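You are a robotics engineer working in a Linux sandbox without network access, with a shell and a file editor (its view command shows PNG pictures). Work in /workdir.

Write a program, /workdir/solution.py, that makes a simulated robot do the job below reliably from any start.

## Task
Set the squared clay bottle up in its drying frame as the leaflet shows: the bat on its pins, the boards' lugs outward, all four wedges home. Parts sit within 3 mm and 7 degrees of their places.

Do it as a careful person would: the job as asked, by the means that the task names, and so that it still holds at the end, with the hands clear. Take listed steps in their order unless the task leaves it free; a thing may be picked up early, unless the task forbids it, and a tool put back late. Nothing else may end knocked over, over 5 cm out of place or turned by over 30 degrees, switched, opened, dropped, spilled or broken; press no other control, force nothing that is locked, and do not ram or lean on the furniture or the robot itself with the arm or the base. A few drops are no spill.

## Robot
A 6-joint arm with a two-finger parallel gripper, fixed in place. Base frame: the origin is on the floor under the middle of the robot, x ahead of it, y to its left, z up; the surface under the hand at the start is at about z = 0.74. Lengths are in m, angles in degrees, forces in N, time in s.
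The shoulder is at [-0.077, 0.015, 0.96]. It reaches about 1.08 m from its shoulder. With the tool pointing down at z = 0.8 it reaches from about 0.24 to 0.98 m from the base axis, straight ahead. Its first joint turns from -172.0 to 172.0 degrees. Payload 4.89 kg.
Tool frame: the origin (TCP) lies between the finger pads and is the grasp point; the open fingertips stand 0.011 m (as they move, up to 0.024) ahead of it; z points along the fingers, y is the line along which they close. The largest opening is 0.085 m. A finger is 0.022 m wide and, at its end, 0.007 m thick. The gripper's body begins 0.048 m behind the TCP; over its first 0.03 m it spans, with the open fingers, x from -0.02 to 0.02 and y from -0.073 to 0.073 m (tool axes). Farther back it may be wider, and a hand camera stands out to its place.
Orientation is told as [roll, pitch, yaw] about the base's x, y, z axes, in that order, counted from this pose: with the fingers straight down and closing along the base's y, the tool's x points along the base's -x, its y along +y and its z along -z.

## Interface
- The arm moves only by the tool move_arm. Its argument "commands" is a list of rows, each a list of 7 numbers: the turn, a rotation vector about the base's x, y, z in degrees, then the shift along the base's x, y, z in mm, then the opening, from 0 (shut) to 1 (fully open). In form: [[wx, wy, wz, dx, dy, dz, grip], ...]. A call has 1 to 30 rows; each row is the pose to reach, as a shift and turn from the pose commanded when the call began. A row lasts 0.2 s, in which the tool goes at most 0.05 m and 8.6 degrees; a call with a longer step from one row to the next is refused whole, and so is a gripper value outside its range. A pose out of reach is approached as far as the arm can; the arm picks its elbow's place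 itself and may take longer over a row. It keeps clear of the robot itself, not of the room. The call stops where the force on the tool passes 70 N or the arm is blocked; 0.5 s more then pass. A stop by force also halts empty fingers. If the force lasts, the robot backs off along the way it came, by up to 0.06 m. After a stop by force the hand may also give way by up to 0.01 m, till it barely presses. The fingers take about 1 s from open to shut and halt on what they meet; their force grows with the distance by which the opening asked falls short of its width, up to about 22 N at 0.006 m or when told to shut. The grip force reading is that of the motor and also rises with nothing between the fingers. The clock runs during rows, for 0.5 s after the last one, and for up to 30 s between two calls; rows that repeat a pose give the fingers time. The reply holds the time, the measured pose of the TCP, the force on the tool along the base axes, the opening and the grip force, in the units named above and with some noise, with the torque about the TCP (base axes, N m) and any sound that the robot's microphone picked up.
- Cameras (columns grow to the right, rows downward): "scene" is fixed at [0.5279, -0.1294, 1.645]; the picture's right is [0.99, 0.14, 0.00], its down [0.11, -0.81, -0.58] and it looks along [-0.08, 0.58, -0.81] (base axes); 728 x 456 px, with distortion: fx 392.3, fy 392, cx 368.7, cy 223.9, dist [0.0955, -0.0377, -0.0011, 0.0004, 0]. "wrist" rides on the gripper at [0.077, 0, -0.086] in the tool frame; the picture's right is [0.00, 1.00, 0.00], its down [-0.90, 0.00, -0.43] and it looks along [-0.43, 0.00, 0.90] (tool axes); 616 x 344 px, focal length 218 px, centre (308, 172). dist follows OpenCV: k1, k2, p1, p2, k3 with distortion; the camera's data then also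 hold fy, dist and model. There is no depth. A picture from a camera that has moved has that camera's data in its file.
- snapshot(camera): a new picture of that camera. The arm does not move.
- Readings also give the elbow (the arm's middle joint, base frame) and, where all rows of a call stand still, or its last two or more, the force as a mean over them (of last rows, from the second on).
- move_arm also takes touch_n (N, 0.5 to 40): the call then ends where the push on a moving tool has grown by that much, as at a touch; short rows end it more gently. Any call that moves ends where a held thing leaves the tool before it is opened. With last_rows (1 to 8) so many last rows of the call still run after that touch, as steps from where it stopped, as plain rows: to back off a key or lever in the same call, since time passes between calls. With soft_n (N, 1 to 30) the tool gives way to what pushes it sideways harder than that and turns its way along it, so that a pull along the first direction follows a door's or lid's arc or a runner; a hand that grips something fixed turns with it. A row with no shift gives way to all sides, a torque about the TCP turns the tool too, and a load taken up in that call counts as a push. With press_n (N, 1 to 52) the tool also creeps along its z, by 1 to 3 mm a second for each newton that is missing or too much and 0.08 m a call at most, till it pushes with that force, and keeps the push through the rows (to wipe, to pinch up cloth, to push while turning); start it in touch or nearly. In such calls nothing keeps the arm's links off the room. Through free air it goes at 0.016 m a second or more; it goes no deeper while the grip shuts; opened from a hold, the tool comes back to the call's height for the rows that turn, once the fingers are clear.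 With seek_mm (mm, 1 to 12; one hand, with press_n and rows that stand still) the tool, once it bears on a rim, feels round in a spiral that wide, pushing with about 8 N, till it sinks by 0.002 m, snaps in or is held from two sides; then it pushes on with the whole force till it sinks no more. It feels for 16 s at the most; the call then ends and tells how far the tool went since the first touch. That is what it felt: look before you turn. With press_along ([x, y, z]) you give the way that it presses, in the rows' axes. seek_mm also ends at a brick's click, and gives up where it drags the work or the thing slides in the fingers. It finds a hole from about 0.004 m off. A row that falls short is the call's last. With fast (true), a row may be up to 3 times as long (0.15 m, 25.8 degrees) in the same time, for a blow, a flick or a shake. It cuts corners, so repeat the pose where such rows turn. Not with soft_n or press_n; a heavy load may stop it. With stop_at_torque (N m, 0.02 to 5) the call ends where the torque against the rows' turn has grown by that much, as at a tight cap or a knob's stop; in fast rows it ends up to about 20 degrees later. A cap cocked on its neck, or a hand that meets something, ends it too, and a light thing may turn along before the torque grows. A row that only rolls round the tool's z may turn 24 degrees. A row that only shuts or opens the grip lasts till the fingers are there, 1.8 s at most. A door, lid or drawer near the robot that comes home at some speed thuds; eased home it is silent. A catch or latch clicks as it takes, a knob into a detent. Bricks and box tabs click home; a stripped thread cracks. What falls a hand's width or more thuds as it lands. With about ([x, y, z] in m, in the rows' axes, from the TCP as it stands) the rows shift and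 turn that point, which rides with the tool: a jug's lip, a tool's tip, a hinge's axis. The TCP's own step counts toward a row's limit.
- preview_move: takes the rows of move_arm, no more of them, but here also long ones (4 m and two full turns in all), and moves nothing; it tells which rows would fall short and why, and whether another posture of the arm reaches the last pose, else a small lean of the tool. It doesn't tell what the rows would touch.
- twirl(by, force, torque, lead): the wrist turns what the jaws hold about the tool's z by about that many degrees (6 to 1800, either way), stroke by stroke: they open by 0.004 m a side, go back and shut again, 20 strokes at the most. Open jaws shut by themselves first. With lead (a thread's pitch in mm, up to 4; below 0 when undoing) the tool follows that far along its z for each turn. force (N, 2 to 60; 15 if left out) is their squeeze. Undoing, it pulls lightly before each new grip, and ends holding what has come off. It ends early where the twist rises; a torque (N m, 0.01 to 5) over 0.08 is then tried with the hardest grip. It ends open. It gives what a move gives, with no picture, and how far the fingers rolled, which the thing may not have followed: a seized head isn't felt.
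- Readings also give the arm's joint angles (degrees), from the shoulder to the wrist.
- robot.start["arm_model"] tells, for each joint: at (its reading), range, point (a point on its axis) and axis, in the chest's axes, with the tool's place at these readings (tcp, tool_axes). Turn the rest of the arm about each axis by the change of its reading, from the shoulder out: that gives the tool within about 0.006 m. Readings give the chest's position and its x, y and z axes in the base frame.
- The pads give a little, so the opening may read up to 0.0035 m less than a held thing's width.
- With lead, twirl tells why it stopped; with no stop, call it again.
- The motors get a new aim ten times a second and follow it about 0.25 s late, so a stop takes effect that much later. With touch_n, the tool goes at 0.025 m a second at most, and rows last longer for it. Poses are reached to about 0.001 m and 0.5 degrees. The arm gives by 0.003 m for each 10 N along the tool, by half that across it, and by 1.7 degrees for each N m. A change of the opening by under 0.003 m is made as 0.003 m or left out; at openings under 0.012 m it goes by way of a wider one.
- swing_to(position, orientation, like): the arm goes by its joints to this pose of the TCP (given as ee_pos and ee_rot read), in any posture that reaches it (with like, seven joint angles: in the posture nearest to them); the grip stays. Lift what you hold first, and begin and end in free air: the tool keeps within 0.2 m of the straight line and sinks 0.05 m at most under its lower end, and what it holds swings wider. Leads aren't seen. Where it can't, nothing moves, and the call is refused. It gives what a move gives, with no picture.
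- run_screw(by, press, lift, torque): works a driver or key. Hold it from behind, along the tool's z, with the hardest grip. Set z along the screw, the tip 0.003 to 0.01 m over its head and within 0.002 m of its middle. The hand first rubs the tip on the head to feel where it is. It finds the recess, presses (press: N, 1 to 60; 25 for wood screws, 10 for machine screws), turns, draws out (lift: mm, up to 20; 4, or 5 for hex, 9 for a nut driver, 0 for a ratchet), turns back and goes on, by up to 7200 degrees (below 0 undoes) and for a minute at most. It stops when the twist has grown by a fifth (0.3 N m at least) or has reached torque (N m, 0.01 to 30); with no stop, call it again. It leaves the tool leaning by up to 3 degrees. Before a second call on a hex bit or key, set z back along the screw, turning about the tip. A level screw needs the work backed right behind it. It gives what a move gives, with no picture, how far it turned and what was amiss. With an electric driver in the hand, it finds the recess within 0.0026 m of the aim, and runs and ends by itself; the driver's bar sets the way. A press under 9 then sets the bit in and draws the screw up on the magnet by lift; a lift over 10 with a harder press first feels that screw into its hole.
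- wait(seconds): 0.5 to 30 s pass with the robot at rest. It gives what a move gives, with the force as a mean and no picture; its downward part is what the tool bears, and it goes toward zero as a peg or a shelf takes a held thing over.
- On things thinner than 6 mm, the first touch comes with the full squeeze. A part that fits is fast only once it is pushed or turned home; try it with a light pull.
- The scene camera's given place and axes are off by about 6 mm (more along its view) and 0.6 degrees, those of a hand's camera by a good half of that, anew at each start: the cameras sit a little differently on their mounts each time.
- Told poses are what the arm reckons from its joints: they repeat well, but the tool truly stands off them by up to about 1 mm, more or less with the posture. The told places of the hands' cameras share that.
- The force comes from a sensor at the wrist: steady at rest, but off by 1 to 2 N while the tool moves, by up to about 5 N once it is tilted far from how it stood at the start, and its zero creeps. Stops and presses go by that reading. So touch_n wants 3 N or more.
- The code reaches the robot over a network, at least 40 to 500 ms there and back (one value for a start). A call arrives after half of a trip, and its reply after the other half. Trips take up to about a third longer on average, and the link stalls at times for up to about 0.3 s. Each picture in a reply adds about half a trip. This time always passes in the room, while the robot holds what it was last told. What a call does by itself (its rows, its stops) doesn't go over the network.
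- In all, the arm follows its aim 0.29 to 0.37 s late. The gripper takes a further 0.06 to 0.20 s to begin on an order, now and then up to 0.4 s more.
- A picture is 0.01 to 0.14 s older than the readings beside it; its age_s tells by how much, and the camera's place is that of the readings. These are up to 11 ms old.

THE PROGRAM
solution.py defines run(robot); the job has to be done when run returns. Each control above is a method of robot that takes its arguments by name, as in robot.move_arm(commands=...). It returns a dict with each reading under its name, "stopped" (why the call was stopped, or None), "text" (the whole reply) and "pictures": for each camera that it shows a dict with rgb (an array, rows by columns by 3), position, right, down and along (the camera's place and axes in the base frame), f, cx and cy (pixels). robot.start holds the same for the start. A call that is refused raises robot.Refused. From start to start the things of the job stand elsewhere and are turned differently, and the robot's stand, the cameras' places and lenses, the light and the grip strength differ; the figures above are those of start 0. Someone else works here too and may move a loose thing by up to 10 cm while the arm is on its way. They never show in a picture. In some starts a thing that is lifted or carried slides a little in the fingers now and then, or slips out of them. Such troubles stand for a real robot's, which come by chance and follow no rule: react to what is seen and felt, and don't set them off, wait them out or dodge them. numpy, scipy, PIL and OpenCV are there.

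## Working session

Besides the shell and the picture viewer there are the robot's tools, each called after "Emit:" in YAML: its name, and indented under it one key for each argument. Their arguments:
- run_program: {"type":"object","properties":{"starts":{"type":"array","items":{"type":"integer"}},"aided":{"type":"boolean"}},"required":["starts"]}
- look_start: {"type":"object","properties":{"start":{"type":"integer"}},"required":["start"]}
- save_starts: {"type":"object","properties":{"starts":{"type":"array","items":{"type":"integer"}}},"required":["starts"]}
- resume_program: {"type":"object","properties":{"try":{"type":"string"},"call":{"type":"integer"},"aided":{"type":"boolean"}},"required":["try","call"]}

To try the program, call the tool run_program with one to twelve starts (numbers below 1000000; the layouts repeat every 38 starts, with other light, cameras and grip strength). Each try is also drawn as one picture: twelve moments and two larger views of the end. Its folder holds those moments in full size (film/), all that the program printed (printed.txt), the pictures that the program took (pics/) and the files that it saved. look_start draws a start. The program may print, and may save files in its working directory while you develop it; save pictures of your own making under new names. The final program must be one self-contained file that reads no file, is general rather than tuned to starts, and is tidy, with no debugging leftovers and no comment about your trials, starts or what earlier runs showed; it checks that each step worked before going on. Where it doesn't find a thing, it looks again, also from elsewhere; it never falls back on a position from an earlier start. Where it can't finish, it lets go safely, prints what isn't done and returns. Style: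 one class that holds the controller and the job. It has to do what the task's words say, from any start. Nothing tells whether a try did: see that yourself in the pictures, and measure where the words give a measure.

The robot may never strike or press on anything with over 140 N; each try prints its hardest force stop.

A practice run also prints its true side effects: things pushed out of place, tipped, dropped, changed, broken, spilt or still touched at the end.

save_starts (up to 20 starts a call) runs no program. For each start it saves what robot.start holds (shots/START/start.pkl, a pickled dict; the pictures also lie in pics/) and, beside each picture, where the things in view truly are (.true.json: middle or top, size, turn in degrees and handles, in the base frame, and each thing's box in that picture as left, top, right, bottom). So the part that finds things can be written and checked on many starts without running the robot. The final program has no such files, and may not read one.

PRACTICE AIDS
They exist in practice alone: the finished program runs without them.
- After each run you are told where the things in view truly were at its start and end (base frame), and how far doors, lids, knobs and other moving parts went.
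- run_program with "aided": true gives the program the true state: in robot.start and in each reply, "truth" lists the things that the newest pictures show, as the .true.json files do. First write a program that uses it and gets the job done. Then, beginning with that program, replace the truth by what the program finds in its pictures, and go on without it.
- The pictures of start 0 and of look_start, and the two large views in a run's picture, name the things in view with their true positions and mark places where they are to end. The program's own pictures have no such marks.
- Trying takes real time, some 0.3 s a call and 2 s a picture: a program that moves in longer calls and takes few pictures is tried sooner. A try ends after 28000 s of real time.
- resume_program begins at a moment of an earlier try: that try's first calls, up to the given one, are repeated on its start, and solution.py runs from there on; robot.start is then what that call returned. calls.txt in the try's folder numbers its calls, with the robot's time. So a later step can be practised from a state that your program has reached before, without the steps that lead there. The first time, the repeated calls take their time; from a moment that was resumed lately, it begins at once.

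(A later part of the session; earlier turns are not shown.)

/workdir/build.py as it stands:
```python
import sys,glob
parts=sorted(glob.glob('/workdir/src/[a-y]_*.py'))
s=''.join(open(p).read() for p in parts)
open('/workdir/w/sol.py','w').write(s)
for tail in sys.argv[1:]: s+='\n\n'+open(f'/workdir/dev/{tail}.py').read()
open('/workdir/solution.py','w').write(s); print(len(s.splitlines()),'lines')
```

```bash
cd /workdir && cat src/e_plan.py
```

```text
# ---------------------------------------------------------------- room to move

FAR, TALLEST, ARM_RADIUS = 40.0, 290.0, 56.0


def gaps(points, things, room=None, reach=FAR):
    """Distances of points from the nearest thing and, given a room, from what stands round the bare table."""
    flat = points.reshape(-1, 3)
    least = np.full(len(flat), reach)
    low = np.flatnonzero(flat[:, 2] < TABLE + TALLEST + reach)
    spots = flat[low]
    if room is not None:
        height = spots[:, 2] - TABLE
        aside = look_up(room, room.clear, spots) + 10 + 0.25 * height
        least[low] = np.minimum(reach, np.maximum(aside, height - TALLEST))
    squares = np.einsum("ij,ij->i", spots, spots)
    for thing in things:
        shape, centre = thing.shape, middle(thing)
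        near = np.flatnonzero(squares - spots @ (2 * centre) < (shape.radius + reach) ** 2 - centre @ centre)
        if len(near):
            local = (spots[near] - thing.pose[:3, 3]) @ thing.pose[:3, :3]
            boxed = (np.abs(local - shape.middle) < shape.high - shape.middle + reach).all(1)
            index = low[near[boxed]]
            least[index] = np.minimum(least[index], depth_in(shape, local[boxed]))
    return least.reshape(points.shape[:-1])


def leeway(tools, opening, things, room, load=None):
    """For each tool pose: the joints' slack, the gap to all around, and the height above the table.
    load holds the points of a carried thing, in the tool's frame."""
    tools = np.asarray(tools)
    arm = posture(tools)
    found = Record(slack=arm.slack.reshape(tools.shape[:-2]), gap=np.full(tools.shape[:-2], -FAR),
                   height=np.zeros(tools.shape[:-2]))
    reached = found.slack > 0
    if reached.any():
        skin = hand_points(round(opening))
        points = placed(tools[reached], skin if load is None else np.concatenate([skin, load]))
        spine = arm.spine[reached.ravel()]
        arm_gap = np.minimum(gaps(spine, things, room, FAR + ARM_RADIUS), spine[..., 2] - TABLE).min(1) - ARM_RADIUS
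        found.gap[reached] = np.minimum(gaps(points, things, room).min(1), arm_gap)
        found.height[reached] = points[..., 2].min(1) - TABLE
    return found


def skin_of(shape, pose):
    return placed(pose, shape.points[:260])


def raised(tool, z):
    """The tool at this height, drawn in as far as the arm's reach asks."""
    poses = [frame(tool[:3, :3], polar(norm(tool[:2, 3]) - pull, bearing(tool[:2, 3]), z)) for pull in range(0, 300, 10)]
    return poses[int(np.argmax(posture(poses).slack > min(4, posture(tool).slack[0] - 0.5)))]


def route(start, end, measure, margin, floor=0.0):
    """The lowest way up, round the base and down that keeps the margin; failing that, the widest; or None."""
    def widths(poses):
        found = measure(poses)
        return np.minimum(found.gap, found.height)

    at_ends = np.minimum(widths([start, end]) - 2, margin)
    best, best_spare = None, 3.0 - margin
    for rise, bow in product((0, 20, 45, 75, 110, 160, 220), (0, -90, 90)):
        top = max(start[2, 3], end[2, 3], floor) + rise
        up, over = raised(start, top), raised(end, top)
        legs = line(start, up, 12), arc(up, over, bow), line(over, end, 12)
        path = [pose for leg in legs for pose in leg]
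        needed = np.repeat([at_ends[0], margin, at_ends[1]], [len(leg) for leg in legs])
        found = widths(path)
        spare = np.where(found > np.minimum(needed, 3.0), found - needed, -np.inf).min()
        if spare >= 0:
            return path
        if spare > best_spare:
            best, best_spare = path, spare
    return best


# ---------------------------------------------------------------- grasps and places

HOVER, LIFT = 50.0, 45.0
FLOOR = Record(shape=None, pose=shift())


def grasps(tips, along, closing, width, opening, cost=0.0, roll=0.0):
    """A grasp with the camera on either side: the fingers come along one way, till their middle is at tips."""
    along, closing = np.array(along, float), np.array(closing, float)
    tool = frame(np.stack([np.cross(closing, along), closing, along], 1), tips) @ turn(x=roll)
    return [Record(tool=tool @ turn(z=side) @ shift(z=-fingertip(width)), width=width, opening=opening, cost=cost)
            for side in (0, 180)]


def upright_grasps(tips, width, opening, turns):
    """Grasps from straight above that close along x, and their copies turned about the thing's z."""
    return [grasp for spin in (turn(z=angle) for angle in turns)
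            for grasp in grasps(spin[:3, :3] @ tips, -UP, spin[:3, 0], width, opening)]


def top_grasps():
    """A standing board by its edges, with the hand to the lugs' side."""
    return [grasp for bite, lean, offset in product((22, 16), (0, 9, 18), (8.0, 4.0)) for grasp in grasps(
        (0, offset, BOARD_HEIGHT - bite), turn(x=-lean)[:3, :3] @ -UP, (1, 0, 0), BOARD_WIDTH, 64.0,
        0.03 * lean + 0.1 * (22 - bite) + 0.05 * offset)]


def side_grasps(shape, centre, size, spots, bites, rolls=(0,)):
    """Grasps of a slab of this width and thickness round the centre's z axis, by its edges, from either face, with the
    hand leaning towards its top or its foot. The best spot along it and the best bite come first."""
    found = []
    for face, lean, spot, bite, roll in product((1, -1), (55, 45, 35, 25, 12, 0, -20, -40), spots, bites, rolls):
        sine, cosine = np.sin(np.radians(lean)), np.cos(np.radians(lean))
        tips = (0, face * (bite - size[1] / 2 - 11 * abs(sine)), spot)
        cost = 0.012 * abs(lean - 42) + 0.012 * abs(spot - spots[0]) + 0.09 * (bites[0] - bite) + 0.25 * abs(roll)
        found += grasps(tips, (0, face * cosine, -sine), (1, 0, 0), size[0], size[0] + 10, cost, roll)
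    for grasp in found:
        grasp.tool = centre @ grasp.tool
    body, hand = [Record(shape=shape, pose=shift())], hand_points(round(size[0] + 10))
    return [grasp for grasp in found if gaps(placed(grasp.tool, hand), body, reach=5.0).min() > 1.5]


# The grasps with which things go to their places, and sets of those with which they can be stood up.
BAT.grasps = upright_grasps((0, 0, -6), 56.9, 60.5, [0])
BOTTLE.grasps = upright_grasps((0, 0, 124), 32.0, 52.0, range(0, 180, 30))
COLLAR.grasps = [grasp for end in (1, -1) for grasp in upright_grasps((46.6, 67 * end, 2.5), 13.8, 25.0, range(0, 360, 90))]
WEDGE.grasps = [grasp for lean in (0, 12, 24) for grasp in grasps(
    (0, 13.0, 4), turn(x=-lean)[:3, :3] @ -UP, (1, 0, 0), 28.0, 39.0, 0.1 * lean)]
BOARD.grasps = top_grasps()
BAT.other_grasps = COLLAR.other_grasps = []
BOARD.other_grasps = [side_grasps(BOARD, shift(), (BOARD_WIDTH, 10), (86, 72, 100, 56, 38, 22), (15, 11, 8), (0, 7, -7))]
WEDGE.other_grasps = [side_grasps(WEDGE, shift(y=6.3), (28, 12.6), (6, 10, 14), (16, 10.8, 9)),
                      side_grasps(WEDGE, shift(y=6.3) @ turn(z=90), (12.6, 28), (6, 10, 14), (24, 18))]
BOTTLE.other_grasps = [side_grasps(BOTTLE, shift(), (56, 56), (60, 45), (42, 34))]


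def place(anchor, pose, way, cost=0.0):
    """Where a thing is to go, in the anchor's frame, and the shifts from there at which it pauses on its way in.
    The camera has the best view from the side that the thing comes from."""
    return Record(anchor=anchor, pose=pose, way=[shift(*offset) @ pose for offset in way], cost=cost,
                  side=unit(np.array(way[0]) * [1.0, 1.0, 0.0]))


def tightness(found):
    """The cost of small gaps and of joints near their limits, along the last axis of what leeway() gives."""
    gap, slack = found.gap.min(-1), found.slack.min(-1)
    cost = 12 / np.maximum(gap, 0.1) + 3 / (np.maximum(slack, 0) + 1)
    return np.where((gap > 1.5) & (found.height.min(-1) > 1.2), cost, np.inf)


def placing_costs(tool, opening, places, things, room):
    """The cost of each place, for a hand that holds the thing at this tool pose in its frame."""
    ways = [[spot.way[0], spot.way[-1], spot.way[-1] if spot.anchor is FLOOR else spot.pose] for spot in places]
    ways = [[spot.anchor.pose @ pose @ tool for pose in way] for spot, way in zip(places, ways)]
    ways = [way + [way[-1] @ shift(z=-back) for back in (20, HOVER)] for way in ways]
    costs = [spot.cost + norm(spot.side) - (spot.pose @ tool)[:3, 0] @ spot.side for spot in places]
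    return tightness(leeway(ways, opening, things, room)) + costs


def way_out(thing, others):
    """Shifts that take a thing away: straight up, or first out from under whatever is over it. None if neither."""
    points = placed(thing.pose, thing.shape.points[:600])
    over = [other for other in others if other.shape.name in ("wheel", "board", "bottle")]
    allowed = min(gaps(points, over).min() - 1.0, 1.0)
    for reach in (0, 25, 50, 80):
        slides = [polar(reach, azimuth, 3.0) for azimuth in range(0, 360 if reach else 1, 30)]
        ways = [[slide * share for share in (0.2, 0.5, 1)] + [slide + z * UP for z in range(4, 45, 6)] for slide in slides]
        widths = gaps(points + np.array(ways)[:, :, None], over).min((1, 2))
        if widths.max() > allowed:
            slide = slides[widths.argmax()]
            return [slide, slide + LIFT * UP] if reach else [LIFT * UP]
    return None


def choose(thing, options, places, things, room):
    """The cheapest grasp and place that the hand has room for, or None."""
    others = [other for other in things if other is not thing]
    out = way_out(thing, others)
    if out is None or not places:
        return None
    tools = thing.pose @ np.array([grasp.tool for grasp in options])
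    possible = np.flatnonzero((tools[:, 2, 2] < -0.3) & (posture(tools).slack > 0))
    costs = np.array([grasp.cost for grasp in options])
    best = None
    for batch in np.array_split(possible[np.argsort(costs[possible])], len(possible) // 60 + 1):
        if len(batch) == 0 or (best and costs[batch].min() > best.cost):
            break
        ways = [[tool @ shift(z=-back) for back in (0, 10, 25, HOVER)] + [shift(*step) @ tool for step in out]
                for tool in tools[batch]]
        taking = costs[batch] + tightness(leeway(ways, options[0].opening, others, room)) + 3.0 * (len(out) - 1)
        for cost, index in sorted(zip(taking, batch)):
            if cost >= (best.cost if best else np.inf):
                break
            totals = cost + placing_costs(options[index].tool, options[index].opening, places, others, room)
            if totals.min() < (best.cost if best else np.inf):
                best = Record(thing=thing, grasp=options[index], places=places, out=out, cost=totals.min())
    return best


def rack_places(shape, things):
    """The free slots of the rack for things of this shape."""
    places = []
    for rack in things:
        if rack.shape is RACK and shape is BOARD:
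            places += [place(rack, shift(0, y, RACK_FLOOR) @ turn(z=way), [(0, 0, 45), (0, 0, 22.5)])
                       for y in RACK_SLOTS for way in (0, 180)]
        if rack.shape is WEDGE_RACK and shape is WEDGE:
            places += [place(rack, shift(0, y + 0.3, WEDGE_RACK_HEIGHT + 4), [(0, 0, 58), (0, 1.8, 34)]) for y in WEDGE_SLOTS]
    return [spot for spot in places if gaps(skin_of(shape, spot.anchor.pose @ spot.pose),
                                            [thing for thing in things if thing is not spot.anchor]).min() > 8]


def table_places(shape, things, room, near):
    """Free spots of the table that are easy to reach. A lying thing is turned with its top towards the robot."""
    spots = np.array([polar(radius, bearing(near) + aside, TABLE + 8) for radius in range(450, 800, 45)
                      for aside in range(-60, 61, 4)])
    spare = np.minimum(gaps(spots, things, reach=220.0), look_up(room, room.inside, spots) - 30) - shape.radius
    costs = norm(spots - near, axis=1) / 200 + 60 / np.clip(spare + 10, 1, 70)
    places = []
    for _ in range(3):
        spot, cost = spots[costs.argmin()], costs.min()
        if spare[costs.argmin()] > 5:
            for (rank, bed), heading in product(enumerate(shape.put_downs), (0, 50, -50, 100, -100, 155, -155)):
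                pose = turn(z=bearing(spot) + 180 + heading - bearing(bed[:, 2])) @ bed
                pose = shift(*(spot - placed(pose, shape.middle[None])[0])[:2]) @ pose
                places.append(place(FLOOR, pose, [(0, 0, 28), (0, 0, 6)], cost + rank + abs(heading) / 100))
        costs[norm(spots - spot, axis=1) < 90] = np.inf
    return places


def drag_plan(thing, things, room):
    """How shut fingers, pressed on a thing's top, can draw it to where there is more room; None if they can't."""
    others = [other for other in things if other is not thing]
    points = placed(thing.pose, thing.shape.points[:600])
    centre = middle(thing)
    column = centre + np.arange(-10.0, thing.shape.radius, 0.25)[:, None] * UP
    top = column[gaps(column, [thing]) < 0][-1]
    allowed = min(gaps(points, others).min() - 1.0, 4.0)

    def merit(way):
        room_there = min(gaps(points + way, others).min(), look_up(room, room.inside, points + way).min() - 20)
        return room_there - max(0.0, norm((centre + way - SHOULDER)[:2]) - 880) - 0.05 * norm(way)

    ways = [polar(reach, azimuth, 0.0) for reach in (40, 80, 120, 160) for azimuth in range(0, 360, 20)]
    ways = [way for way in ways if merit(way) > merit(0 * way) + 5
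            and gaps(points + np.linspace(0.1, 1, 10)[:, None, None] * way, others).min() > allowed]
    tools = []
    for lean, aside, side in product((0, 15, 30, 42, 52), (0, 25, -25), (0, 180)):
        tool = turn(z=bearing(centre - SHOULDER) + aside) @ turn(y=-lean) @ DOWN @ turn(z=side)
        tip = placed(tool, np.array([[-11.0, 0, fingertip(0)], [11.0, 0, fingertip(0)]]))
        tools.append(shift(*(top - (tip[tip[:, 2].argmin()] if lean else tip.mean(0)))) @ tool)
    for way in sorted(ways, key=merit, reverse=True)[:6]:
        steps = [shift(*(share * way + rise * UP)) for share, rise in ((0, 30), (0, 0), (0.3, 0), (0.6, 0), (1, 0), (1, 30))]
        costs = tightness(leeway([[move @ tool for move in steps] for tool in tools], 0, others, room))
        costs += np.arange(len(tools)) * 0.02
        if costs.min() < np.inf:
            return Record(thing=thing, grasp=None, tool=tools[costs.argmin()], way=way, cost=costs.min() + 6)
    return None
```

```bash
cd /workdir && sed -n 1,320p src/f_job.py
```

```text
# ---------------------------------------------------------------- the job

def step(name, shape, anchor, pose, turns, way, side=0):
    """A step of the leaflet: a thing of this shape is to sit at pose in its anchor, on one of the anchor's sides."""
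    outer = turn(z=90 * side)
    return Record(name=name, shape=shape, anchor=anchor, poses=[outer @ pose @ turn(z=angle) for angle in turns],
                  way=placed(outer, np.array(way, float)))


def board_step(side):
    return step(f"board {side + 1}", BOARD, BAT, shift(0, SLOT_RADIUS, -SLOT_DEPTH), [0], [(0, 18, 42), (0, 0.3, 22.5)], side)


def wedge_step(side):
    return step(f"wedge {side + 1}", WEDGE, COLLAR, shift(0, 39.1, COLLAR_HEIGHT), [0], [(0, 8, 62), (0, 1.8, 38)], side)


SQUARE = (0, 90, 180, 270)
STEPS = [step("bat", BAT, WHEEL, shift(z=BAT_HEIGHT), (0, 180), [(0, 0, 40), (0, 0, 19)]),
         board_step(0), board_step(1),
         step("bottle", BOTTLE, BAT, shift(-0.3, 0.3), SQUARE, [(30, -30, 18), (3, -3, 6), (0, 0, 3.5)]),
         board_step(2), board_step(3),
         step("collar", COLLAR, BAT, shift(z=LUG_TOP - SLOT_DEPTH), SQUARE, [(0, 0, 95), (0, 0, 29)]),
         *map(wedge_step, range(4))]
COUNTS = [(WHEEL, 1), (BAT, 1), (BOTTLE, 1), (COLLAR, 1), (RACK, 1), (BOARD, 4), (WEDGE, 4)]
# Views over the table: azimuth from the wheel's, distance from the base, the camera's heading and its slant.
SURVEY = [(28, 720, -90, 0), (20, 840, 0, 24), (16, 560, 0, 0), (-2, 700, 90, 0), (-12, 840, 0, 24),
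          (-22, 700, -90, 0), (-28, 500, 0, 0), (-36, 820, 0, 24), (-44, 680, 90, 0)]
TRAVEL_HEIGHT = 1000.0
IN_HAND, SLID = (1.5, 0.15, 1.5, 0.15, 0.2, 0.2), (1.5, 6, 1.5, 4, 0.2, 5)
SLIDES = list(product((0, 4, -4, 9, -9), (0, 4, -4), (0, 5, 10)))
HOPS = [(0, 0), (0, 2), (0, -2), (2, 0), (-2, 0), (0, 4.5), (0, -4.5), (4, 0), (-4, 0), (0, 7), (0, -7)]
SEATED, STILL = (0.1, 0.1, 0.5, 0.5, 0.5, 0.15), (0.01, 0.01, 0.1, 0.2, 0.2, 0.02)
PARTS, RACKS = ("bat", "board", "bottle", "collar", "wedge"), ("board rack", "wedge rack")
MOST_MOVES, MOST_MISHAPS = 80, 8


def among(thing, things):
    return any(thing is other for other in things)


class Job:
    """Controls the arm and does the job. InterruptedError is a mishap that another attempt may get over."""

    def __init__(self, robot):
        self.robot = robot
        self.things, self.room = [], None
        self.mount, self.camera_offsets = MOUNT, []
        self.held, self.grip, self.last_seen = None, None, None
        self.opening = FULLY_OPEN
        self.read(robot.start)

    # ------------------------------------------------------------ moving

    def read(self, reply):
        axes = Rotation.from_euler("xyz", reply["ee_rot"], degrees=True).as_matrix() @ DOWN[:3, :3]
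        self.tool = frame(axes, 1000 * np.asarray(reply["ee_pos"]))
        self.width = 1000 * reply["grip_width"]
        self.force = np.asarray(reply["force"])
        if self.held:
            self.held.pose = self.tool @ self.grip.hold

    def send(self, poses, **options):
        """Runs through the poses, one row each. False if the arm stopped early or fell short."""
        size = 30 if options else 20
        for first in range(0, len(poses), size):
            rows = poses[first:first + size]
            commands = [[*map(float, np.concatenate(difference(self.tool, pose))), self.opening / FULLY_OPEN] for pose in rows]
            try:
                reply = self.robot.move_arm(commands=commands, **options)
            except self.robot.Refused as refusal:
                raise InterruptedError("a move was refused") from refusal
            self.read(reply)
            if self.held and self.width < self.grip.width - 4:
                lost, self.held = self.held, None
                self.lose(lost, middle(lost))
                raise InterruptedError(f"the {lost.shape.name} slipped out of the fingers")
            if reply["stopped"] or apart(self.tool, rows[-1])[1] > 12:
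                return False
        return True

    def follow(self, poses):
        """Moves through free air."""
        rows, last = [], self.tool
        for pose, following in zip(poses, poses[1:] + [None]):
            if following is None or (np.array(apart(last, following)) > (7.5, 30)).any():
                rows += line(last, pose, 30)
                last = pose
        if not self.send(rows + rows[-1:]):
            self.send(line(self.tool, raised(self.tool, self.tool[2, 3] + 40), 10))
            raise InterruptedError("the arm was stopped on its way")

    def feel(self, poses, force=4.0, pace=1.5):
        """Creeps through the poses. False if it touched something before the last."""
        rows = [row for start, end in zip([self.tool] + poses, poses) for row in line(start, end, pace, 1.0)]
        return self.send(rows, touch_n=force)

    def set_opening(self, opening):
        self.opening = float(np.clip(opening, 0, FULLY_OPEN))
        self.send([self.tool] * 3)

    def measure(self, tools):
        load = skin_of(self.held.shape, self.grip.hold) if self.held else None
        return leeway(tools, self.grip.width if self.held else self.opening, self.obstacles(), self.room, load)

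    def way_to(self, tool):
        far = apart(self.tool, tool)[1] > 130
        return route(self.tool, tool, self.measure, 18.0, TRAVEL_HEIGHT if far and not self.held else 0.0)

    def go(self, tool):
        path = self.way_to(tool)
        if path is None:
            raise InterruptedError("there is no free way")
        self.follow(path)

    # ------------------------------------------------------------ looking

    def all(self, shape):
        return [thing for thing in self.things if thing.shape is shape]

    def others(self, thing):
        return [other for other in self.things if other is not thing]

    def obstacles(self):
        return self.others(self.held)

    def snap(self):
        data = self.robot.snapshot(camera="wrist")["pictures"]["wrist"]
        camera = told_camera(data)
        self.camera_offsets.append(np.concatenate(difference(camera, self.tool @ MOUNT)))
        picture = make_picture(data, tool_from_camera(camera, np.mean(self.camera_offsets[:13], 0)), self.width, self.mount)
        picture.told = camera
        return picture

    def look(self, target, distance, headings, slant):
        """Pictures of a spot from about these headings, which count from the way out from the base."""
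        pictures = []
        for heading in headings:
            views = [viewpoint(target, distance + back, bearing(target) + heading * share + aside, slant + steeper)
                     for back, steeper, share, aside in product((0, 60, 130), (0, -12, 12), (1, 0.6, 0.25), (0, 15))]
            found = self.measure(views)
            paths = (self.way_to(views[index]) for index in np.flatnonzero((found.gap > 30) & (found.slack > 2))[:4])
            path = next(filter(None, paths), None)
            if path:
                self.follow(path)
                pictures.append(self.snap())
        return pictures

    def spot_wheel(self):
        """Roughly where the wheel is: the bluest disc of its size."""
        azimuth = bearing(self.tool[:2, 3])
        self.follow([shift(z=max(1.0, 1100 - self.tool[2, 3])) @ self.tool])
        self.follow(arc(self.tool, viewpoint(polar(660, azimuth), 620, azimuth, 14)))
        picture = self.snap()
        grid = level_grid(polar(660, azimuth, 785), 700, 4.0)
        blueness, valid = from_above(picture, picture.tones[..., 2].copy(), grid, 70)
        blueness = np.where(valid, np.minimum(blueness - np.median(blueness[valid]), 0.6), 0).astype(np.float32)
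        radii = 4 * np.hypot(*np.mgrid[-32:33, -32:33])
        disc, rim = radii < 95, (radii > 101) & (radii < 125)
        match = cv2.filter2D(blueness, -1, disc / disc.sum() - rim / rim.sum())
        match[np.abs(norm(grid[..., :2], axis=2) - 690) > 210] = 0
        return grid.reshape(-1, 3)[match.argmax()].astype(float)

    def sweep(self, wheel, variation):
        """Pictures of the whole work area. Each variation stands a little elsewhere."""
        azimuth = bearing(wheel) + (0, 7, -7)[variation % 3]
        views = [(polar(radius + (0, 60, -60)[variation % 3], azimuth + aside), 430, azimuth + aside + heading, slant)
                 for aside, radius, heading, slant in SURVEY]
        views += [(wheel, 300, azimuth + heading, slant) for heading, slant in ((-90, 20), (0, 35), (90, 20))]
        pictures = []
        for target, height, heading, slant in views:
            view = viewpoint(target, height / np.cos(np.radians(slant)), heading, slant)
            path = self.way_to(view) if self.room else arc(self.tool, view)
            if path and posture(path).slack.min() > 0:
                self.follow(path)
                pictures.append(self.snap())
        return pictures

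    def missing(self):
        return [(shape, count - len(self.all(shape))) for shape, count in COUNTS if len(self.all(shape)) < count]

    def add_missing(self, pictures, centre, reach, unusual):
        fields = edge_fields(pictures, centre, reach)
        for shape, count in self.missing():
            found = find(shape, count, self.things, pictures, fields, unusual)
            self.things += found
            for thing in found:
                near = nearest_pictures(pictures, middle(thing))
                if shape is WHEEL:
                    orient_wheel(thing, near, self.things)
                else:
                    settle(thing, near, self.things)
        self.add_supports(pictures)

    def add_supports(self, pictures):
        """The bat's stand and the wedges' rack, which are known by what they bear."""
        for bat in self.all(BAT):
            if abs(bat.pose[2, 3] - BAT.beds[0][2, 3]) < 3:
                self.things = [thing for thing in self.things if thing.shape is not STAND]
                self.things.append(Record(shape=STAND, pose=shift(*bat.pose[:2, 3], TABLE)))
        racked = [wedge for wedge in self.all(WEDGE) if wedge.level and wedge.pose[2, 2] > 0.9 and not self.on_wheel(wedge)]
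        if racked and not any(off_slot(racked[-1].pose, rack) < 17 for rack in self.all(WEDGE_RACK)):
            self.things = [thing for thing in self.things if thing.shape is not WEDGE_RACK]
            self.things.append(rack_of(racked[::-1], pictures, self.things))
        for wedge, rack in product(racked, self.all(WEDGE_RACK)):
            wedge.pose = min((wedge.pose @ flip for flip in WEDGE.flips), key=lambda pose: off_slot(pose, rack))

    def survey(self):
        """Calibrates the camera, finds the parts and maps the table."""
        spot = self.spot_wheel()
        pictures = []
        for variation in range(3):
            pictures += self.sweep(spot, variation)
            if variation == 0:
                for picture in pictures:
                    picture.tool = tool_from_camera(picture.told, np.mean(self.camera_offsets, 0))
                    set_mount(picture, MOUNT)
                self.mount = calibrate(pictures)
            self.add_missing(pictures, polar(700, bearing(spot) - 8), 640, variation > 0)
            if not self.missing():
                self.room = map_room(pictures, self.things, middle(self.all(WHEEL)[0]))
                return
        raise RuntimeError(f"I can't find every {self.missing()[0][0].name}")

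    def lose(self, thing, spot):
        self.things = self.others(thing)
        self.last_seen = np.array([spot[0], spot[1], TABLE + 30])

    def search(self):
        """Looks for lost things: round where one was last seen, then further off, then everywhere."""
        for distance, headings, reach in ((370, (-75, 0, 75), 190), (520, (-110, -35, 35, 110), 380)):
            pictures = self.look(self.last_seen, distance, headings, 22)
            if pictures:
                self.add_missing(pictures, self.last_seen, reach, True)
            if not self.missing():
                return
        wheel = middle(self.all(WHEEL)[0])
        for variation in range(2):
            self.add_missing(self.sweep(wheel, variation), polar(700, bearing(wheel) - 8), 640, True)
            if not self.missing():
                return
        raise RuntimeError(f"I can't find every {self.missing()[0][0].name}")

    def refit(self, thing, pictures):
        """Fits a resting thing anew; False if the pictures don't show it there."""
        way = min(thing.shape.rests, key=lambda way: abs(way.pose[2, 2] - thing.pose[2, 2]))
        others = self.others(thing)
        variants = [turn(), *way.variants] if thing.shape is BOARD and not thing.level else [turn()]
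        trial = best_fit(thing.shape, [thing.pose @ variant for variant in variants], pictures, others,
                         way.spread if thing.level else FREE)
        kept = apart(trial.pose, thing.pose)[0] < 20
        settle(trial, pictures, others, min(thing.lead, 25.0) * kept)
        if trial.score < 0.6 * min(thing.score, 0.55) or not plausible(trial, way, pictures):
            return False
        vars(thing).update(vars(trial))
        return True

    def notice_moves(self, pictures):
        """Drops from the map what these pictures should show clearly, but don't."""
        for thing in self.things:
            close = [picture for picture in pictures if norm(picture.camera[:3, 3] - middle(thing)) < 450]
            if thing.shape.name in PARTS + RACKS and not self.on_wheel(thing):
                share, count = agreement(thing, close, self.things)
                if share < 0.13 and count > 120:
                    self.lose(thing, middle(thing))
        if self.missing():
            raise InterruptedError(f"a {self.missing()[0][0].name} is not where it was")

    def inspect(self, thing):
        pictures = self.look(middle(thing), 200 + thing.shape.radius, (-55, 55), 28)
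        if not self.refit(thing, pictures):
            self.lose(thing, middle(thing))
        self.notice_moves(pictures)
        self.add_supports(pictures)
        return pictures

    # ------------------------------------------------------------ taking and placing

    def back_off(self):
        self.follow(line(self.tool, self.tool @ shift(z=-HOVER), 10))

    def has_moved(self, thing, picture):
        trial = Record(shape=thing.shape, pose=thing.pose)
        others = self.others(thing)
        fit(trial, [picture], others, SEATED, reaches=(3, 1.5))
        share, count = agreement(trial, [picture], others)
        return share < 0.4 * thing.score and count > 20

    def take(self, plan, pictures):
        thing, grasp = plan.thing, plan.grasp
        self.set_opening(grasp.opening)
        self.go(thing.pose @ grasp.tool @ shift(z=-HOVER))
        picture = self.snap()
        if self.has_moved(thing, picture):
            raise InterruptedError(f"the {thing.shape.name} has been moved")
        fit(thing, pictures + [picture], self.things, BEDDED if thing.level else FREE, reaches=(2, 1.5))
        target = thing.pose @ grasp.tool
        if not self.feel([target @ shift(z=-25), target], pace=2.5):
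            if apart(self.tool, target)[1] > 3:
                self.back_off()
                raise InterruptedError("the fingers met something on their way in")
            self.follow([self.tool @ shift(z=-1.5)])
        if self.has_moved(thing, self.snap()):
            self.back_off()
            raise InterruptedError(f"the {thing.shape.name} has been moved")
        self.set_opening(grasp.width - 9)
        if abs(self.width - grasp.width) > 3.5:
            self.set_opening(grasp.opening)
            self.back_off()
            raise InterruptedError(f"the fingers didn't get the {thing.shape.name}")
        hold = inv(self.tool) @ thing.pose
        hold[1, 3] = inv(grasp.tool)[1, 3]
        self.held = thing
        self.grip = Record(hold=hold, width=self.width, opening=grasp.opening, origin=thing.pose, edges=None, slid=False)
        ends = [self.tool] + [shift(*way) @ self.tool for way in plan.out]
        self.follow([pose for start, end in zip(ends, ends[1:]) for pose in line(start, end, 8)])

    def fit_hold(self, picture, slides, spread):
```

```bash
cd /workdir && sed -n 320,600p src/f_job.py; cat dev/trace.py; cat w/replay.py
```

```text
    def fit_hold(self, picture, slides, spread):
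        pivot = picture.tool @ shift(z=12)
        starts = [nudged(picture.tool @ self.grip.hold, pivot, (0, swing, 0, aside, 0, sag)) for swing, aside, sag in slides]
        return best_fit(self.held.shape, starts, [picture], self.obstacles(), spread, pivot)

    def measure_hold(self, spot):
        """Sees how the thing sits in the fingers, against three backgrounds."""
        axes = turn(z=bearing((spot.anchor.pose @ spot.pose)[:, 0]))[:3, :3]
        tours = [[shift(*axes @ (side * aside, aside, rise)) @ self.tool for aside in (-7, 7, 0)]
                 for rise in (0, 15, 40) for side in (1, -1)]
        found = self.measure(tours)
        pictures = []
        for tool in tours[np.minimum(np.minimum(found.gap, found.height).min(1), 8.0).argmax()]:
            self.follow([tool])
            pictures.append(self.snap())
        picture = overlaid(pictures)
        same, slid = self.fit_hold(picture, [(0, 0, 0)], IN_HAND), self.fit_hold(picture, SLIDES, SLID)
        best = slid if slid.score > same.score + (0.0 if self.grip.slid else 0.06) else same
        self.grip.hold, self.held.pose = inv(picture.tool) @ best.pose, best.pose
        self.grip.edges, self.grip.slid = edge_offsets(best, picture, self.obstacles()), False
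        self.check_anchor(spot.anchor, pictures[-1])

    def check_anchor(self, anchor, picture):
        if anchor is FLOOR or anchor.shape is WHEEL:
            return
        fit(anchor, [picture], self.things, STILL, reaches=(3, 2, 1.5))
        share, count = agreement(anchor, [picture], self.things)
        if anchor.shape.name in RACKS and share < 0.2 and count > 60:
            self.lose(anchor, middle(anchor))
            raise InterruptedError(f"the {anchor.shape.name} has been moved")

    def edges_kept(self, picture):
        """The share of the held thing's edges that are just where they were when it was measured."""
        held = Record(shape=self.held.shape, pose=picture.tool @ self.grip.hold)
        before, now = self.grip.edges, edge_offsets(held, picture, self.obstacles())
        both = np.isfinite(before) & ~np.isnan(now)
        return ((np.abs(now[both] - before[both]) < 0.6).sum() + 3) / (both.sum() + 3)

    def short_of(self, spot):
        return (self.held.pose - spot.anchor.pose @ spot.pose)[2, 3]

    def tool_for(self, spot, pose, x=0.0, y=0.0, z=0.0):
        """The tool pose that brings the held thing to a pose at this spot, shifted along the spot's level axes."""
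        axes = turn(z=bearing(pose[:, 0]))[:3, :3]
        return spot.anchor.pose @ shift(*axes @ (x, y, z)) @ pose @ inv(self.grip.hold)

    def insert(self, spot, hops):
        """Brings the held thing to the entry and feels it home, trying each hop aside. If it fails, it draws back."""
        def lifted(extra=0.0):
            return shift(z=max(0.0, entry - self.short_of(spot)) + extra) @ self.tool

        entry = (spot.way[-1] - spot.pose)[2, 3]
        self.feel([self.tool_for(spot, pose) for pose in spot.way], pace=3.0)
        picture = self.snap()
        self.grip.slid = self.edges_kept(picture) < 0.5
        if not self.grip.slid:
            self.check_anchor(spot.anchor, picture)
            for x, y in hops:
                self.feel([lifted(), self.tool_for(spot, spot.way[-1], x, y)], 6.0)
                self.feel([self.tool_for(spot, spot.pose, x, y, -4)], pace=1.2)
                if spot.anchor is FLOOR:
                    return True
                if self.short_of(spot) < max(entry - 11, 4.0):
                    if self.short_of(spot) > 1.8 and entry > 11:
                        self.feel([self.tool_for(spot, spot.pose, x / 2, y / 2, -5)], 14.0, 1.2)
                    return True
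        self.follow(line(self.tool, lifted(8), 8) + line(lifted(8), self.tool_for(spot, spot.way[0], z=8), 8))
        return False

    def let_go(self):
        self.held = None
        self.set_opening(self.grip.opening)
        self.back_off()

    def put(self, places):
        """Puts the held thing in the best of these places."""
        costs = placing_costs(inv(self.grip.hold), self.grip.opening, places, self.obstacles(), self.room) if places else []
        if min(costs, default=np.inf) == np.inf:
            raise InterruptedError(f"the {self.held.shape.name} sits too badly in the fingers")
        spot = places[np.argmin(costs)]
        self.go(self.tool_for(spot, spot.way[0]))
        for count in (1, 3, 5, len(HOPS)):
            self.measure_hold(spot)
            if self.insert(spot, HOPS[:count]):
                self.held.pose, self.held.level = spot.anchor.pose @ spot.pose, True
                return self.let_go()
        raise InterruptedError(f"the {self.held.shape.name} doesn't go in")

    def set_aside(self, attempt):
        """Puts the held thing down: in a rack, on the table or where it came from; at last, just as it is held."""
        places = self.table_places(self.held)
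        if attempt == 0:
            for spot in places:
                spot.cost += 6
            places += rack_places(self.held.shape, self.obstacles())
            if self.held.shape.name in ("bat", "bottle", "collar"):
                places.append(place(FLOOR, self.grip.origin, [(0, 0, LIFT), (0, 0, 10)], 3.0))
        if attempt < 2:
            return self.put(places)
        for spot in places[:1]:
            way = (middle(Record(shape=self.held.shape, pose=spot.pose)) - middle(self.held)) * [1, 1, 0]
            self.follow(self.way_to(shift(*way) @ self.tool) or [self.tool])
        self.feel([shift(z=TABLE - 8 - lowest(self.held)) @ self.tool], pace=2.0)
        self.lose(self.held, middle(self.held))
        self.let_go()

    def drag(self, plan):
        self.set_opening(0)
        self.go(shift(z=30) @ plan.tool)
        if not self.has_moved(plan.thing, self.snap()):
            self.feel([shift(z=-5) @ plan.tool], pace=1.5)
            pressed = shift(z=-2) @ self.tool
            self.feel([pressed, shift(*plan.way) @ pressed], 25.0, 6.0)
            self.follow(line(self.tool, shift(z=30) @ self.tool, 10))
        self.lose(plan.thing, self.tool[:3, 3])

    # ------------------------------------------------------------ the steps

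    def on_wheel(self, thing):
        return any(norm((middle(thing) - middle(wheel))[:2]) < 90 and lowest(thing) > 778 for wheel in self.all(WHEEL))

    def places_of(self, step):
        return [place(anchor, pose, step.way) for anchor in self.all(step.anchor) for pose in step.poses]

    def table_places(self, thing):
        return table_places(thing.shape, self.others(thing), self.room, middle(thing))

    def misses(self, thing, step):
        """By how many degrees and mm a thing is off its place."""
        centre = shift(*thing.shape.middle)
        return min((apart(thing.pose @ centre, spot.anchor.pose @ spot.pose @ centre) for spot in self.places_of(step)),
                   default=(180.0, np.inf))

    def sitter(self, step, angle=6.0, distance=3.0):
        """The thing that is in this step's place, if any."""
        return next((thing for thing in self.all(step.shape) if self.on_wheel(thing)
                     and (np.array(self.misses(thing, step)) < (angle, distance)).all()), None)

    def confirm(self, thing, step, pictures):
        """Weighs a thing's sitting in its place against its standing proud, askew or the wrong way round."""
        seat = min((spot.anchor.pose @ spot.pose for spot in self.places_of(step)),
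                   key=lambda pose: apart(pose, thing.pose)[0])
        others = self.others(thing)
        home = best_fit(thing.shape, [seat], pictures, others, SEATED)
        starts = [shift(z=z) @ seat for z in (0, 6, 13, 21)] + [seat @ flip for flip in thing.shape.flips[2:3]]
        rival = best_fit(thing.shape, starts, pictures, others, FREE)
        clearly = evidence(rival, pictures, others) > 1.3 * evidence(home, pictures, others) + 25
        best = rival if clearly else home
        thing.pose, thing.score, thing.level = best.pose, best.score, not clearly
        if best.score < 0.2 and agreement(best, pictures, others)[1] > 40:
            self.lose(thing, middle(thing))

    def check_frame(self, steps, headings):
        pictures = self.look(middle(self.all(WHEEL)[0]) + 90 * UP, 270, headings, 30)
        for step in STEPS:
            thing = self.sitter(step, 15.0, 25.0)
            if thing and (among(step, steps) or step.shape.name in ("bat", "collar")):
                self.confirm(thing, step, pictures)
                if step.shape is BAT and thing.pose[:2, 1] @ thing.pose[:2, 3] < 0:
                    thing.pose = thing.pose @ turn(z=180)
        self.notice_moves(pictures)

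    def stopovers(self, thing, step):
        """The places in a rack from which a thing can go straight to its step."""
        others, places = self.others(thing), []
        for spot in rack_places(thing.shape, others):
            stood = Record(shape=thing.shape, pose=spot.anchor.pose @ spot.pose)
            onward = choose(stood, thing.shape.grasps, self.places_of(step), others, self.room)
            if onward:
                spot.cost = max(0.0, onward.cost - 4)
                places.append(spot)
        return places

    def best_plan(self, things, places_for, any_grasp=True):
        plans = []
        for thing in things:
            places = places_for(thing)
            for options in [thing.shape.grasps] + thing.shape.other_grasps * any_grasp:
                plans.append(choose(thing, options, places, self.things, self.room))
        return min(filter(None, plans), key=lambda plan: plan.cost, default=None)

    def plan(self, things, step):
        """Takes one of the things to its place or, failing that, to where it can be taken better; or None."""
        plan = self.best_plan(things, lambda thing: self.places_of(step), False)
        if plan:
            return plan
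        plan = self.best_plan(things, lambda thing: self.stopovers(thing, step))
        if plan is None or plan.cost > 5:
            detour = self.best_plan(things, self.table_places)
            if detour and (plan is None or detour.cost + 2 < plan.cost):
                return detour
        return plan

    def make_room(self, thing):
        """Draws a thing that can't be taken to a better spot, or moves a neighbour out of the way."""
        def gap_to(other):
            return gaps(skin_of(thing.shape, thing.pose), [other], reach=70.0).min()

        plan = drag_plan(thing, self.things, self.room) if thing.shape.name in ("board", "wedge") else None
        if plan:
            return self.drag(plan)
        for other in sorted(self.others(thing), key=gap_to):
            if other.shape.name in PARTS and gap_to(other) < 70 and not self.on_wheel(other):
                pictures = self.inspect(other)
                plan = self.best_plan([other], self.table_places)
                if plan:
                    self.take(plan, pictures)
                    return self.put(plan.places)
        raise InterruptedError(f"there is no room to take the {thing.shape.name}")

    def advance(self, step):
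        """Does the next move towards a step. What lies on the frame out of place goes first."""
        done = [self.sitter(other) for other in STEPS]
        free = [thing for thing in self.all(step.shape) if not among(thing, done)]
        free = [thing for thing in free if self.on_wheel(thing)] or free
        plan = len(free) > 1 and self.plan(free, step)
        thing = plan.thing if plan else free[0]
        pictures = self.inspect(thing)
        if self.sitter(step):
            return None
        plan = self.plan([thing], step)
        if plan is None:
            return self.make_room(thing)
        self.take(plan, pictures)
        self.put(plan.places)
        return self.check_frame([step], (-50, 50)) if self.on_wheel(thing) else None

    def undone(self):
        return [step for step in STEPS if not self.sitter(step)]

    def work(self):
        self.survey()
        checked, mishaps, failed_puts = False, 0, 0
        for _ in range(MOST_MOVES):
            try:
                if self.held:
                    failed_puts += 1
                    self.set_aside(failed_puts - 1)
                elif self.missing():
                    self.search()
                elif self.undone():
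                    checked, failed_puts = False, 0
                    self.advance(self.undone()[0])
                    mishaps = 0
                elif not checked:
                    self.check_frame(STEPS, (-125, -45, 45, 125))
                    checked = True
                else:
                    return
            except InterruptedError as mishap:
                mishaps += 1
                if mishaps > MOST_MISHAPS:
                    raise RuntimeError(str(mishap)) from mishap
                print(f"Trying again: {mishap}.")
        raise RuntimeError("too much has gone wrong")

    def finish(self):
        """Leaves the hand empty and clear of the work."""
        for attempt in range(3):
            with suppress(InterruptedError):
                if self.held:
                    self.set_aside(attempt)
        with suppress(InterruptedError):
            self.follow(line(self.tool, raised(self.tool, max(self.tool[2, 3], 1080.0)), 20))


def run(robot):
    job = Job(robot)
    try:
        job.work()
        print("The drying frame is set up.")
    except (RuntimeError, InterruptedError) as trouble:
        print(f"Giving up: {trouble}. Not done: {', '.join(step.name for step in job.undone()) or 'the last check'}.")
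    job.finish()
import traceback as _tb
_F=open('trace.txt','w'); _J=Record(job=None,pics=[],robot=None,truth={},t0=0)
def _p(*a): print('[%d t%.0f]'%(_J.robot.n,_J.robot.last.get('t',0) if 't' in _J.robot.last else _J.t0),*a,flush=True,file=_F)
def _pose(T): return '(%.1f %.1f %.1f | %s)'%(*T[:3,3],' '.join('%.1f'%v for v in Rotation.from_matrix(T[:3,:3]).as_rotvec(degrees=True)))
def _rel(A,B):
    return _pose(inv(A)@B)
def _state(job): return [(t.shape.name,t.pose.copy(),getattr(t,'score',0),t is job.held) for t in job.things]
def _wrap(name,after=None,before=None):
    if not hasattr(Job,name): return
    f=getattr(Job,name)
    def g(self,*a,**k):
        c=before(self,*a,**k) if before else None
        try: r=f(self,*a,**k)
        finally:
            for p in _J.pics[::-1][:14]:
                if name not in('snap','read','send','follow','feel') and p['open']:
                    p['by']=name; p['open']=name in('look','fit_hold','confirm','lose')
                    if 'picture' in p: p['tool'],p['camera']=p['picture'].tool,p['picture'].camera
                    p['things']=[(n,p['tool']@self.grip.hold if h else T,sc,h) for n,T,sc,h in _state(self)]
                    if not p['open']: p.pop('picture',None)
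        if after: after(self,r,c,*a,**k)
        return r
    setattr(Job,name,g)
def _snap(s,r,c):
    _J.pics.append(dict(n=_J.robot.n,picture=r,open=True,things=_state(s),by='',tool=r.tool,camera=r.camera,opening=r.opening))
def _read(s,r,c,reply): _J.t0=reply['t']
_wrap('snap',_snap); _wrap('read',_read)
def _th(t): return '%s%s %.2f L%.0f t%.0f%s'%(t.shape.name,middle(t).round().astype(int).tolist(),getattr(t,'score',0),getattr(t,'lead',0),np.degrees(np.arccos(np.clip(t.pose[2,2],-1,1))),'' if getattr(t,'level',1) else '~')
_wrap('advance',before=lambda s,st:_p('=====',st.name))
_wrap('add_missing',lambda s,r,c,*a:_p('found',', '.join(_th(t) for t in s.things if not among(t,c)),'| missing',[(a.name,n) for a,n in s.missing()]),lambda s,*a:list(s.things))
_wrap('refit',lambda s,r,c,t,*a,**k:_p('refit',r,_th(t),'moved',_rel(c,t.pose)),lambda s,t,*a,**k:t.pose.copy())
def _hm(s,r,c,t,p):
    tr=Record(shape=t.shape,pose=t.pose); O=[o for o in s.things if o is not t]; fit(tr,[p],O,SEATED,reaches=(3,1.5))
    _p('  there %.2f n%d'%agreement(tr,[p],O),'of %.2f'%t.score,'!! MOVED' if r else '')
_wrap('has_moved',_hm)
_wrap('inspect'); _wrap('set_opening'); _wrap('notice_moves')
_wrap('lose',before=lambda s,t,*a:_p('!! lose',_th(t)))
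_wrap('search',before=lambda s:_p('!! search',s.last_seen.round()))
_wrap('set_aside',before=lambda s,*a:_p('!! set aside',*a))
_wrap('take',before=lambda s,plan,*a:_p('take',plan.thing.shape.name,'cost %.1f'%plan.cost,'to',getattr(plan.places[0].anchor.shape,'name','!! table'),'grasp',_pose(plan.grasp.tool),'out',len(plan.out)))
def _tip(s,a,b):
    d=inv(shift(z=12))@b@inv(a)@shift(z=12); return _pose(d)
def _mh(s,r,c,spot):
    same,slid=_J.fits[-2:]; ch=apart(same.pose,s.held.pose)[1]>1e-6
    _p('  hold same %.2f slid %.2f'%(same.score,slid.score),_rel(same.pose,slid.pose),'chg',_rel(c,s.grip.hold),'w%.1f'%s.width,'!! SLID' if ch else ''); _J.fits=[]
_J.fits=[]
_wrap('fit_hold',lambda s,r,c,*a:_J.fits.append(r))
_wrap('measure_hold',_mh,lambda s,*a:s.grip.hold.copy())
_wrap('edges_kept',lambda s,r,c,p:_p('  kept %.2f of %d'%(r,np.isfinite(s.grip.edges).sum()),'!!' if r<.65 else ''))
_wrap('check_anchor',lambda s,r,c,a,p:_p('  anchor %.2f n%d'%agreement(a,[p],s.things),'%.1fd/%.1f'%apart(c,a.pose),'!!') if a.shape and a.shape is not WHEEL and (apart(c,a.pose)[1]>1.2 or agreement(a,[p],s.things)[0]<.35) else None,lambda s,a,p:a.pose.copy())
_wrap('insert',lambda s,r,c,spot,h:_p('  insert',getattr(spot.anchor.shape,'name','floor'),len(h),r,'short %.1f'%s.short_of(spot),'' if r else '!!'))
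_wrap('drag',lambda s,r,c,p:_p('!! dragged',s.tool[:3,3].round(),s.force),lambda s,p:_p('!! drag',_th(p.thing),p.way.round(),_pose(p.tool)))
_wrap('make_room',before=lambda s,t:_p('!! make room',_th(t)))
def _feel(s,r,c,poses,*a,**k):
    d=apart(poses[-1],s.tool)[1]
    if not r and (d>5.5 or a): _p('  feel',a,'left %.1f'%d,'!!' if d>6.5 else '')
_wrap('feel',_feel)
def _cf(s,r,c,t,st,P):
    a,d=s.misses(t,st); _p('confirm',st.name,'%.1fd/%.1f s%.2f'%(a,d,t.score),'' if t.level else '!! RIVAL','!!' if a>4 or d>2.2 else '')
_wrap('confirm',_cf)
_print=print
def print(*a,**k):
    if 'file' in k: _print(*a,**k)
    else: _p('!! say',*a); _print(*a)
_run=run
def run(robot):
    _J.robot=robot=_Logged(robot); t=_time.time()
    try: _run(robot)
    except Exception as e: _p(_tb.format_exc()[-1500:]); print(repr(e))
    finally:
        _p('end; real %.0f s, cpu %.0f s, pictures %d, MB %d'%(_time.time()-t,_time.process_time(),len(_J.pics),__import__('resource').getrusage(0).ru_maxrss//1024)); robot.save()
        if type(robot.r).__name__!='Replay':
            with open('trace.pkl','wb') as f: _pickle.dump([{k:p[k] for k in('n','by','things','tool','camera','opening')} for p in _J.pics],f)
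"""replay.py run [stop] [-own] : runs the current (or the run's own) program on the logged replies; leaves Job in J"""
import sys,os,pickle,resource; sys.path.insert(0,'/workdir/w')
from rl import readlog,withrgb,rundir
class Stop(BaseException): pass
class Replay:
    class Refused(Exception): pass
    def __init__(s,run,stop=10**9,verbose=False):
        s.d,s.L=readlog(run); s.i=0; s.stop=min(stop,len(s.L)-1); s.start=s._r(0); s.v=verbose; s.rss=0
    def _r(s,i):
        r=s.L[i][2]; return {**r,'pictures':{c:withrgb(p) for c,p in r['pictures'].items() if p.get('file')}}
    def __getattr__(s,name):
        def call(**kw):
            s.i+=1
            m=resource.getrusage(resource.RUSAGE_SELF).ru_maxrss//1024
            if s.v and m>s.rss+20: print('call',s.i,'rss',m); s.rss=m
            if s.i>s.stop or s.L[s.i][0]!=name: print('stop at',s.i,name); raise Stop
            return s._r(s.i)
        return call
def replay(run,stop=10**9,own=False,verbose=False):
    g={'__name__':'solution'}; os.makedirs('/tmp/rp',exist_ok=True); os.chdir('/tmp/rp')
    f=rundir(run)+'/solution.py' if own else '/workdir/solution.py'
    exec(compile(open(f).read(),f,'exec'),g)
    init=g['Job'].__init__
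    def keep(self,robot): g['J']=self; init(self,robot)
    g['Job'].__init__=keep
    try: g['run'](Replay(run,stop,verbose))
    except Stop: pass
    os.chdir('/workdir'); return g
if __name__=='__main__':
    a=[x for x in sys.argv[1:] if x[0]!='-']; replay(a[0],int(a[1]) if a[1:] else 10**9,'-own' in sys.argv,True)
```

```bash
cd /workdir && python build.py log trace && for r in 016_start2 017_start15 017_start24; do timeout 250 python w/replay.py $r 32 | tail -3; cat /tmp/rp/trace.txt | cut -c1-900; done
```

```text
1773 lines
call 29 rss 313
Trying again: the arm was stopped on its way.
stop at 31 move_arm
[28 t58] found wheel[516, 445, 769] 0.57 L0 t0, bat[444, 658, 783] 0.72 L0 t0, bottle[622, 570, 815] 0.55 L0 t0, collar[779, 446, 748] 0.65 L0 t0, board rack[795, 223, 753] 0.58 L0 t0, board[579, 92, 746] 0.78 L129 t84, board[575, 210, 746] 0.76 L235 t84, board[953, 213, 746] 0.67 L154 t84, board[734, 196, 770] 0.70 L24 t78~, wedge[211, 757, 777] 0.46 L1 t0, wedge[254, 778, 777] 0.44 L8 t0, wedge[297, 798, 777] 0.41 L2 t0, wedge[341, 819, 777] 0.43 L17 t0, wedge rack[282, 791, 761] 0.44 L0 t0 | missing []
[28 t58] ===== bat
[30 t84] !! say Trying again: the arm was stopped on its way.
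[30 t84] ===== bat
[31 t84] end; real 25 s, cpu 27 s, pictures 13, MB 313
call 15 rss 140
call 29 rss 275
stop at 30 move_arm
[28 t55] found wheel[410, 552, 769] 0.55 L0 t0, bat[262, 703, 783] 0.66 L0 t0, bottle[371, 421, 815] 0.52 L0 t0, collar[689, 531, 748] 0.56 L0 t0, board rack[689, 329, 753] 0.71 L0 t0, board[697, 132, 746] 0.69 L105 t84, board[506, 462, 746] 0.73 L153 t84, board[760, 451, 750] 0.69 L41 t83~, board[430, 270, 746] 0.65 L113 t84, wedge[127, 860, 777] 0.39 L25 t0, wedge[152, 901, 777] 0.38 L17 t0, wedge[101, 820, 777] 0.36 L9 t0, wedge rack[136, 875, 762] 0.37 L0 t0 | missing [('wedge', 1)]
[30 t84] end; real 27 s, cpu 29 s, pictures 13, MB 275Traceback (most recent call last):
  File "/workdir/w/replay.py", line 30, in <module>
    a=[x for x in sys.argv[1:] if x[0]!='-']; replay(a[0],int(a[1]) if a[1:] else 10**9,'-own' in sys.argv,True)
                                              ~~~~~~^^^^^^^^^^^^^^^^^^^^^^^^^^^^^^^^^^^^^^^^^^^^^^^^^^^^^^^^^^^^
  File "/workdir/w/replay.py", line 26, in replay
    try: g['run'](Replay(run,stop,verbose))
                  ~~~~~~^^^^^^^^^^^^^^^^^^
  File "/workdir/w/replay.py", line 8, in __init__
    s.d,s.L=readlog(run); s.i=0; s.stop=min(stop,len(s.L)-1); s.start=s._r(0); s.v=verbose; s.rss=0
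            ~~~~~~~^^^^^
  File "/workdir/w/rl.py", line 8, in readlog
    d=rundir(r); L=pickle.load(open(d+'/log.pkl','rb'))
                               ~~~~^^^^^^^^^^^^^^^^^^^
FileNotFoundError: [Errno 2] No such file or directory: '/workdir/runs/017_start24/log.pkl'
```

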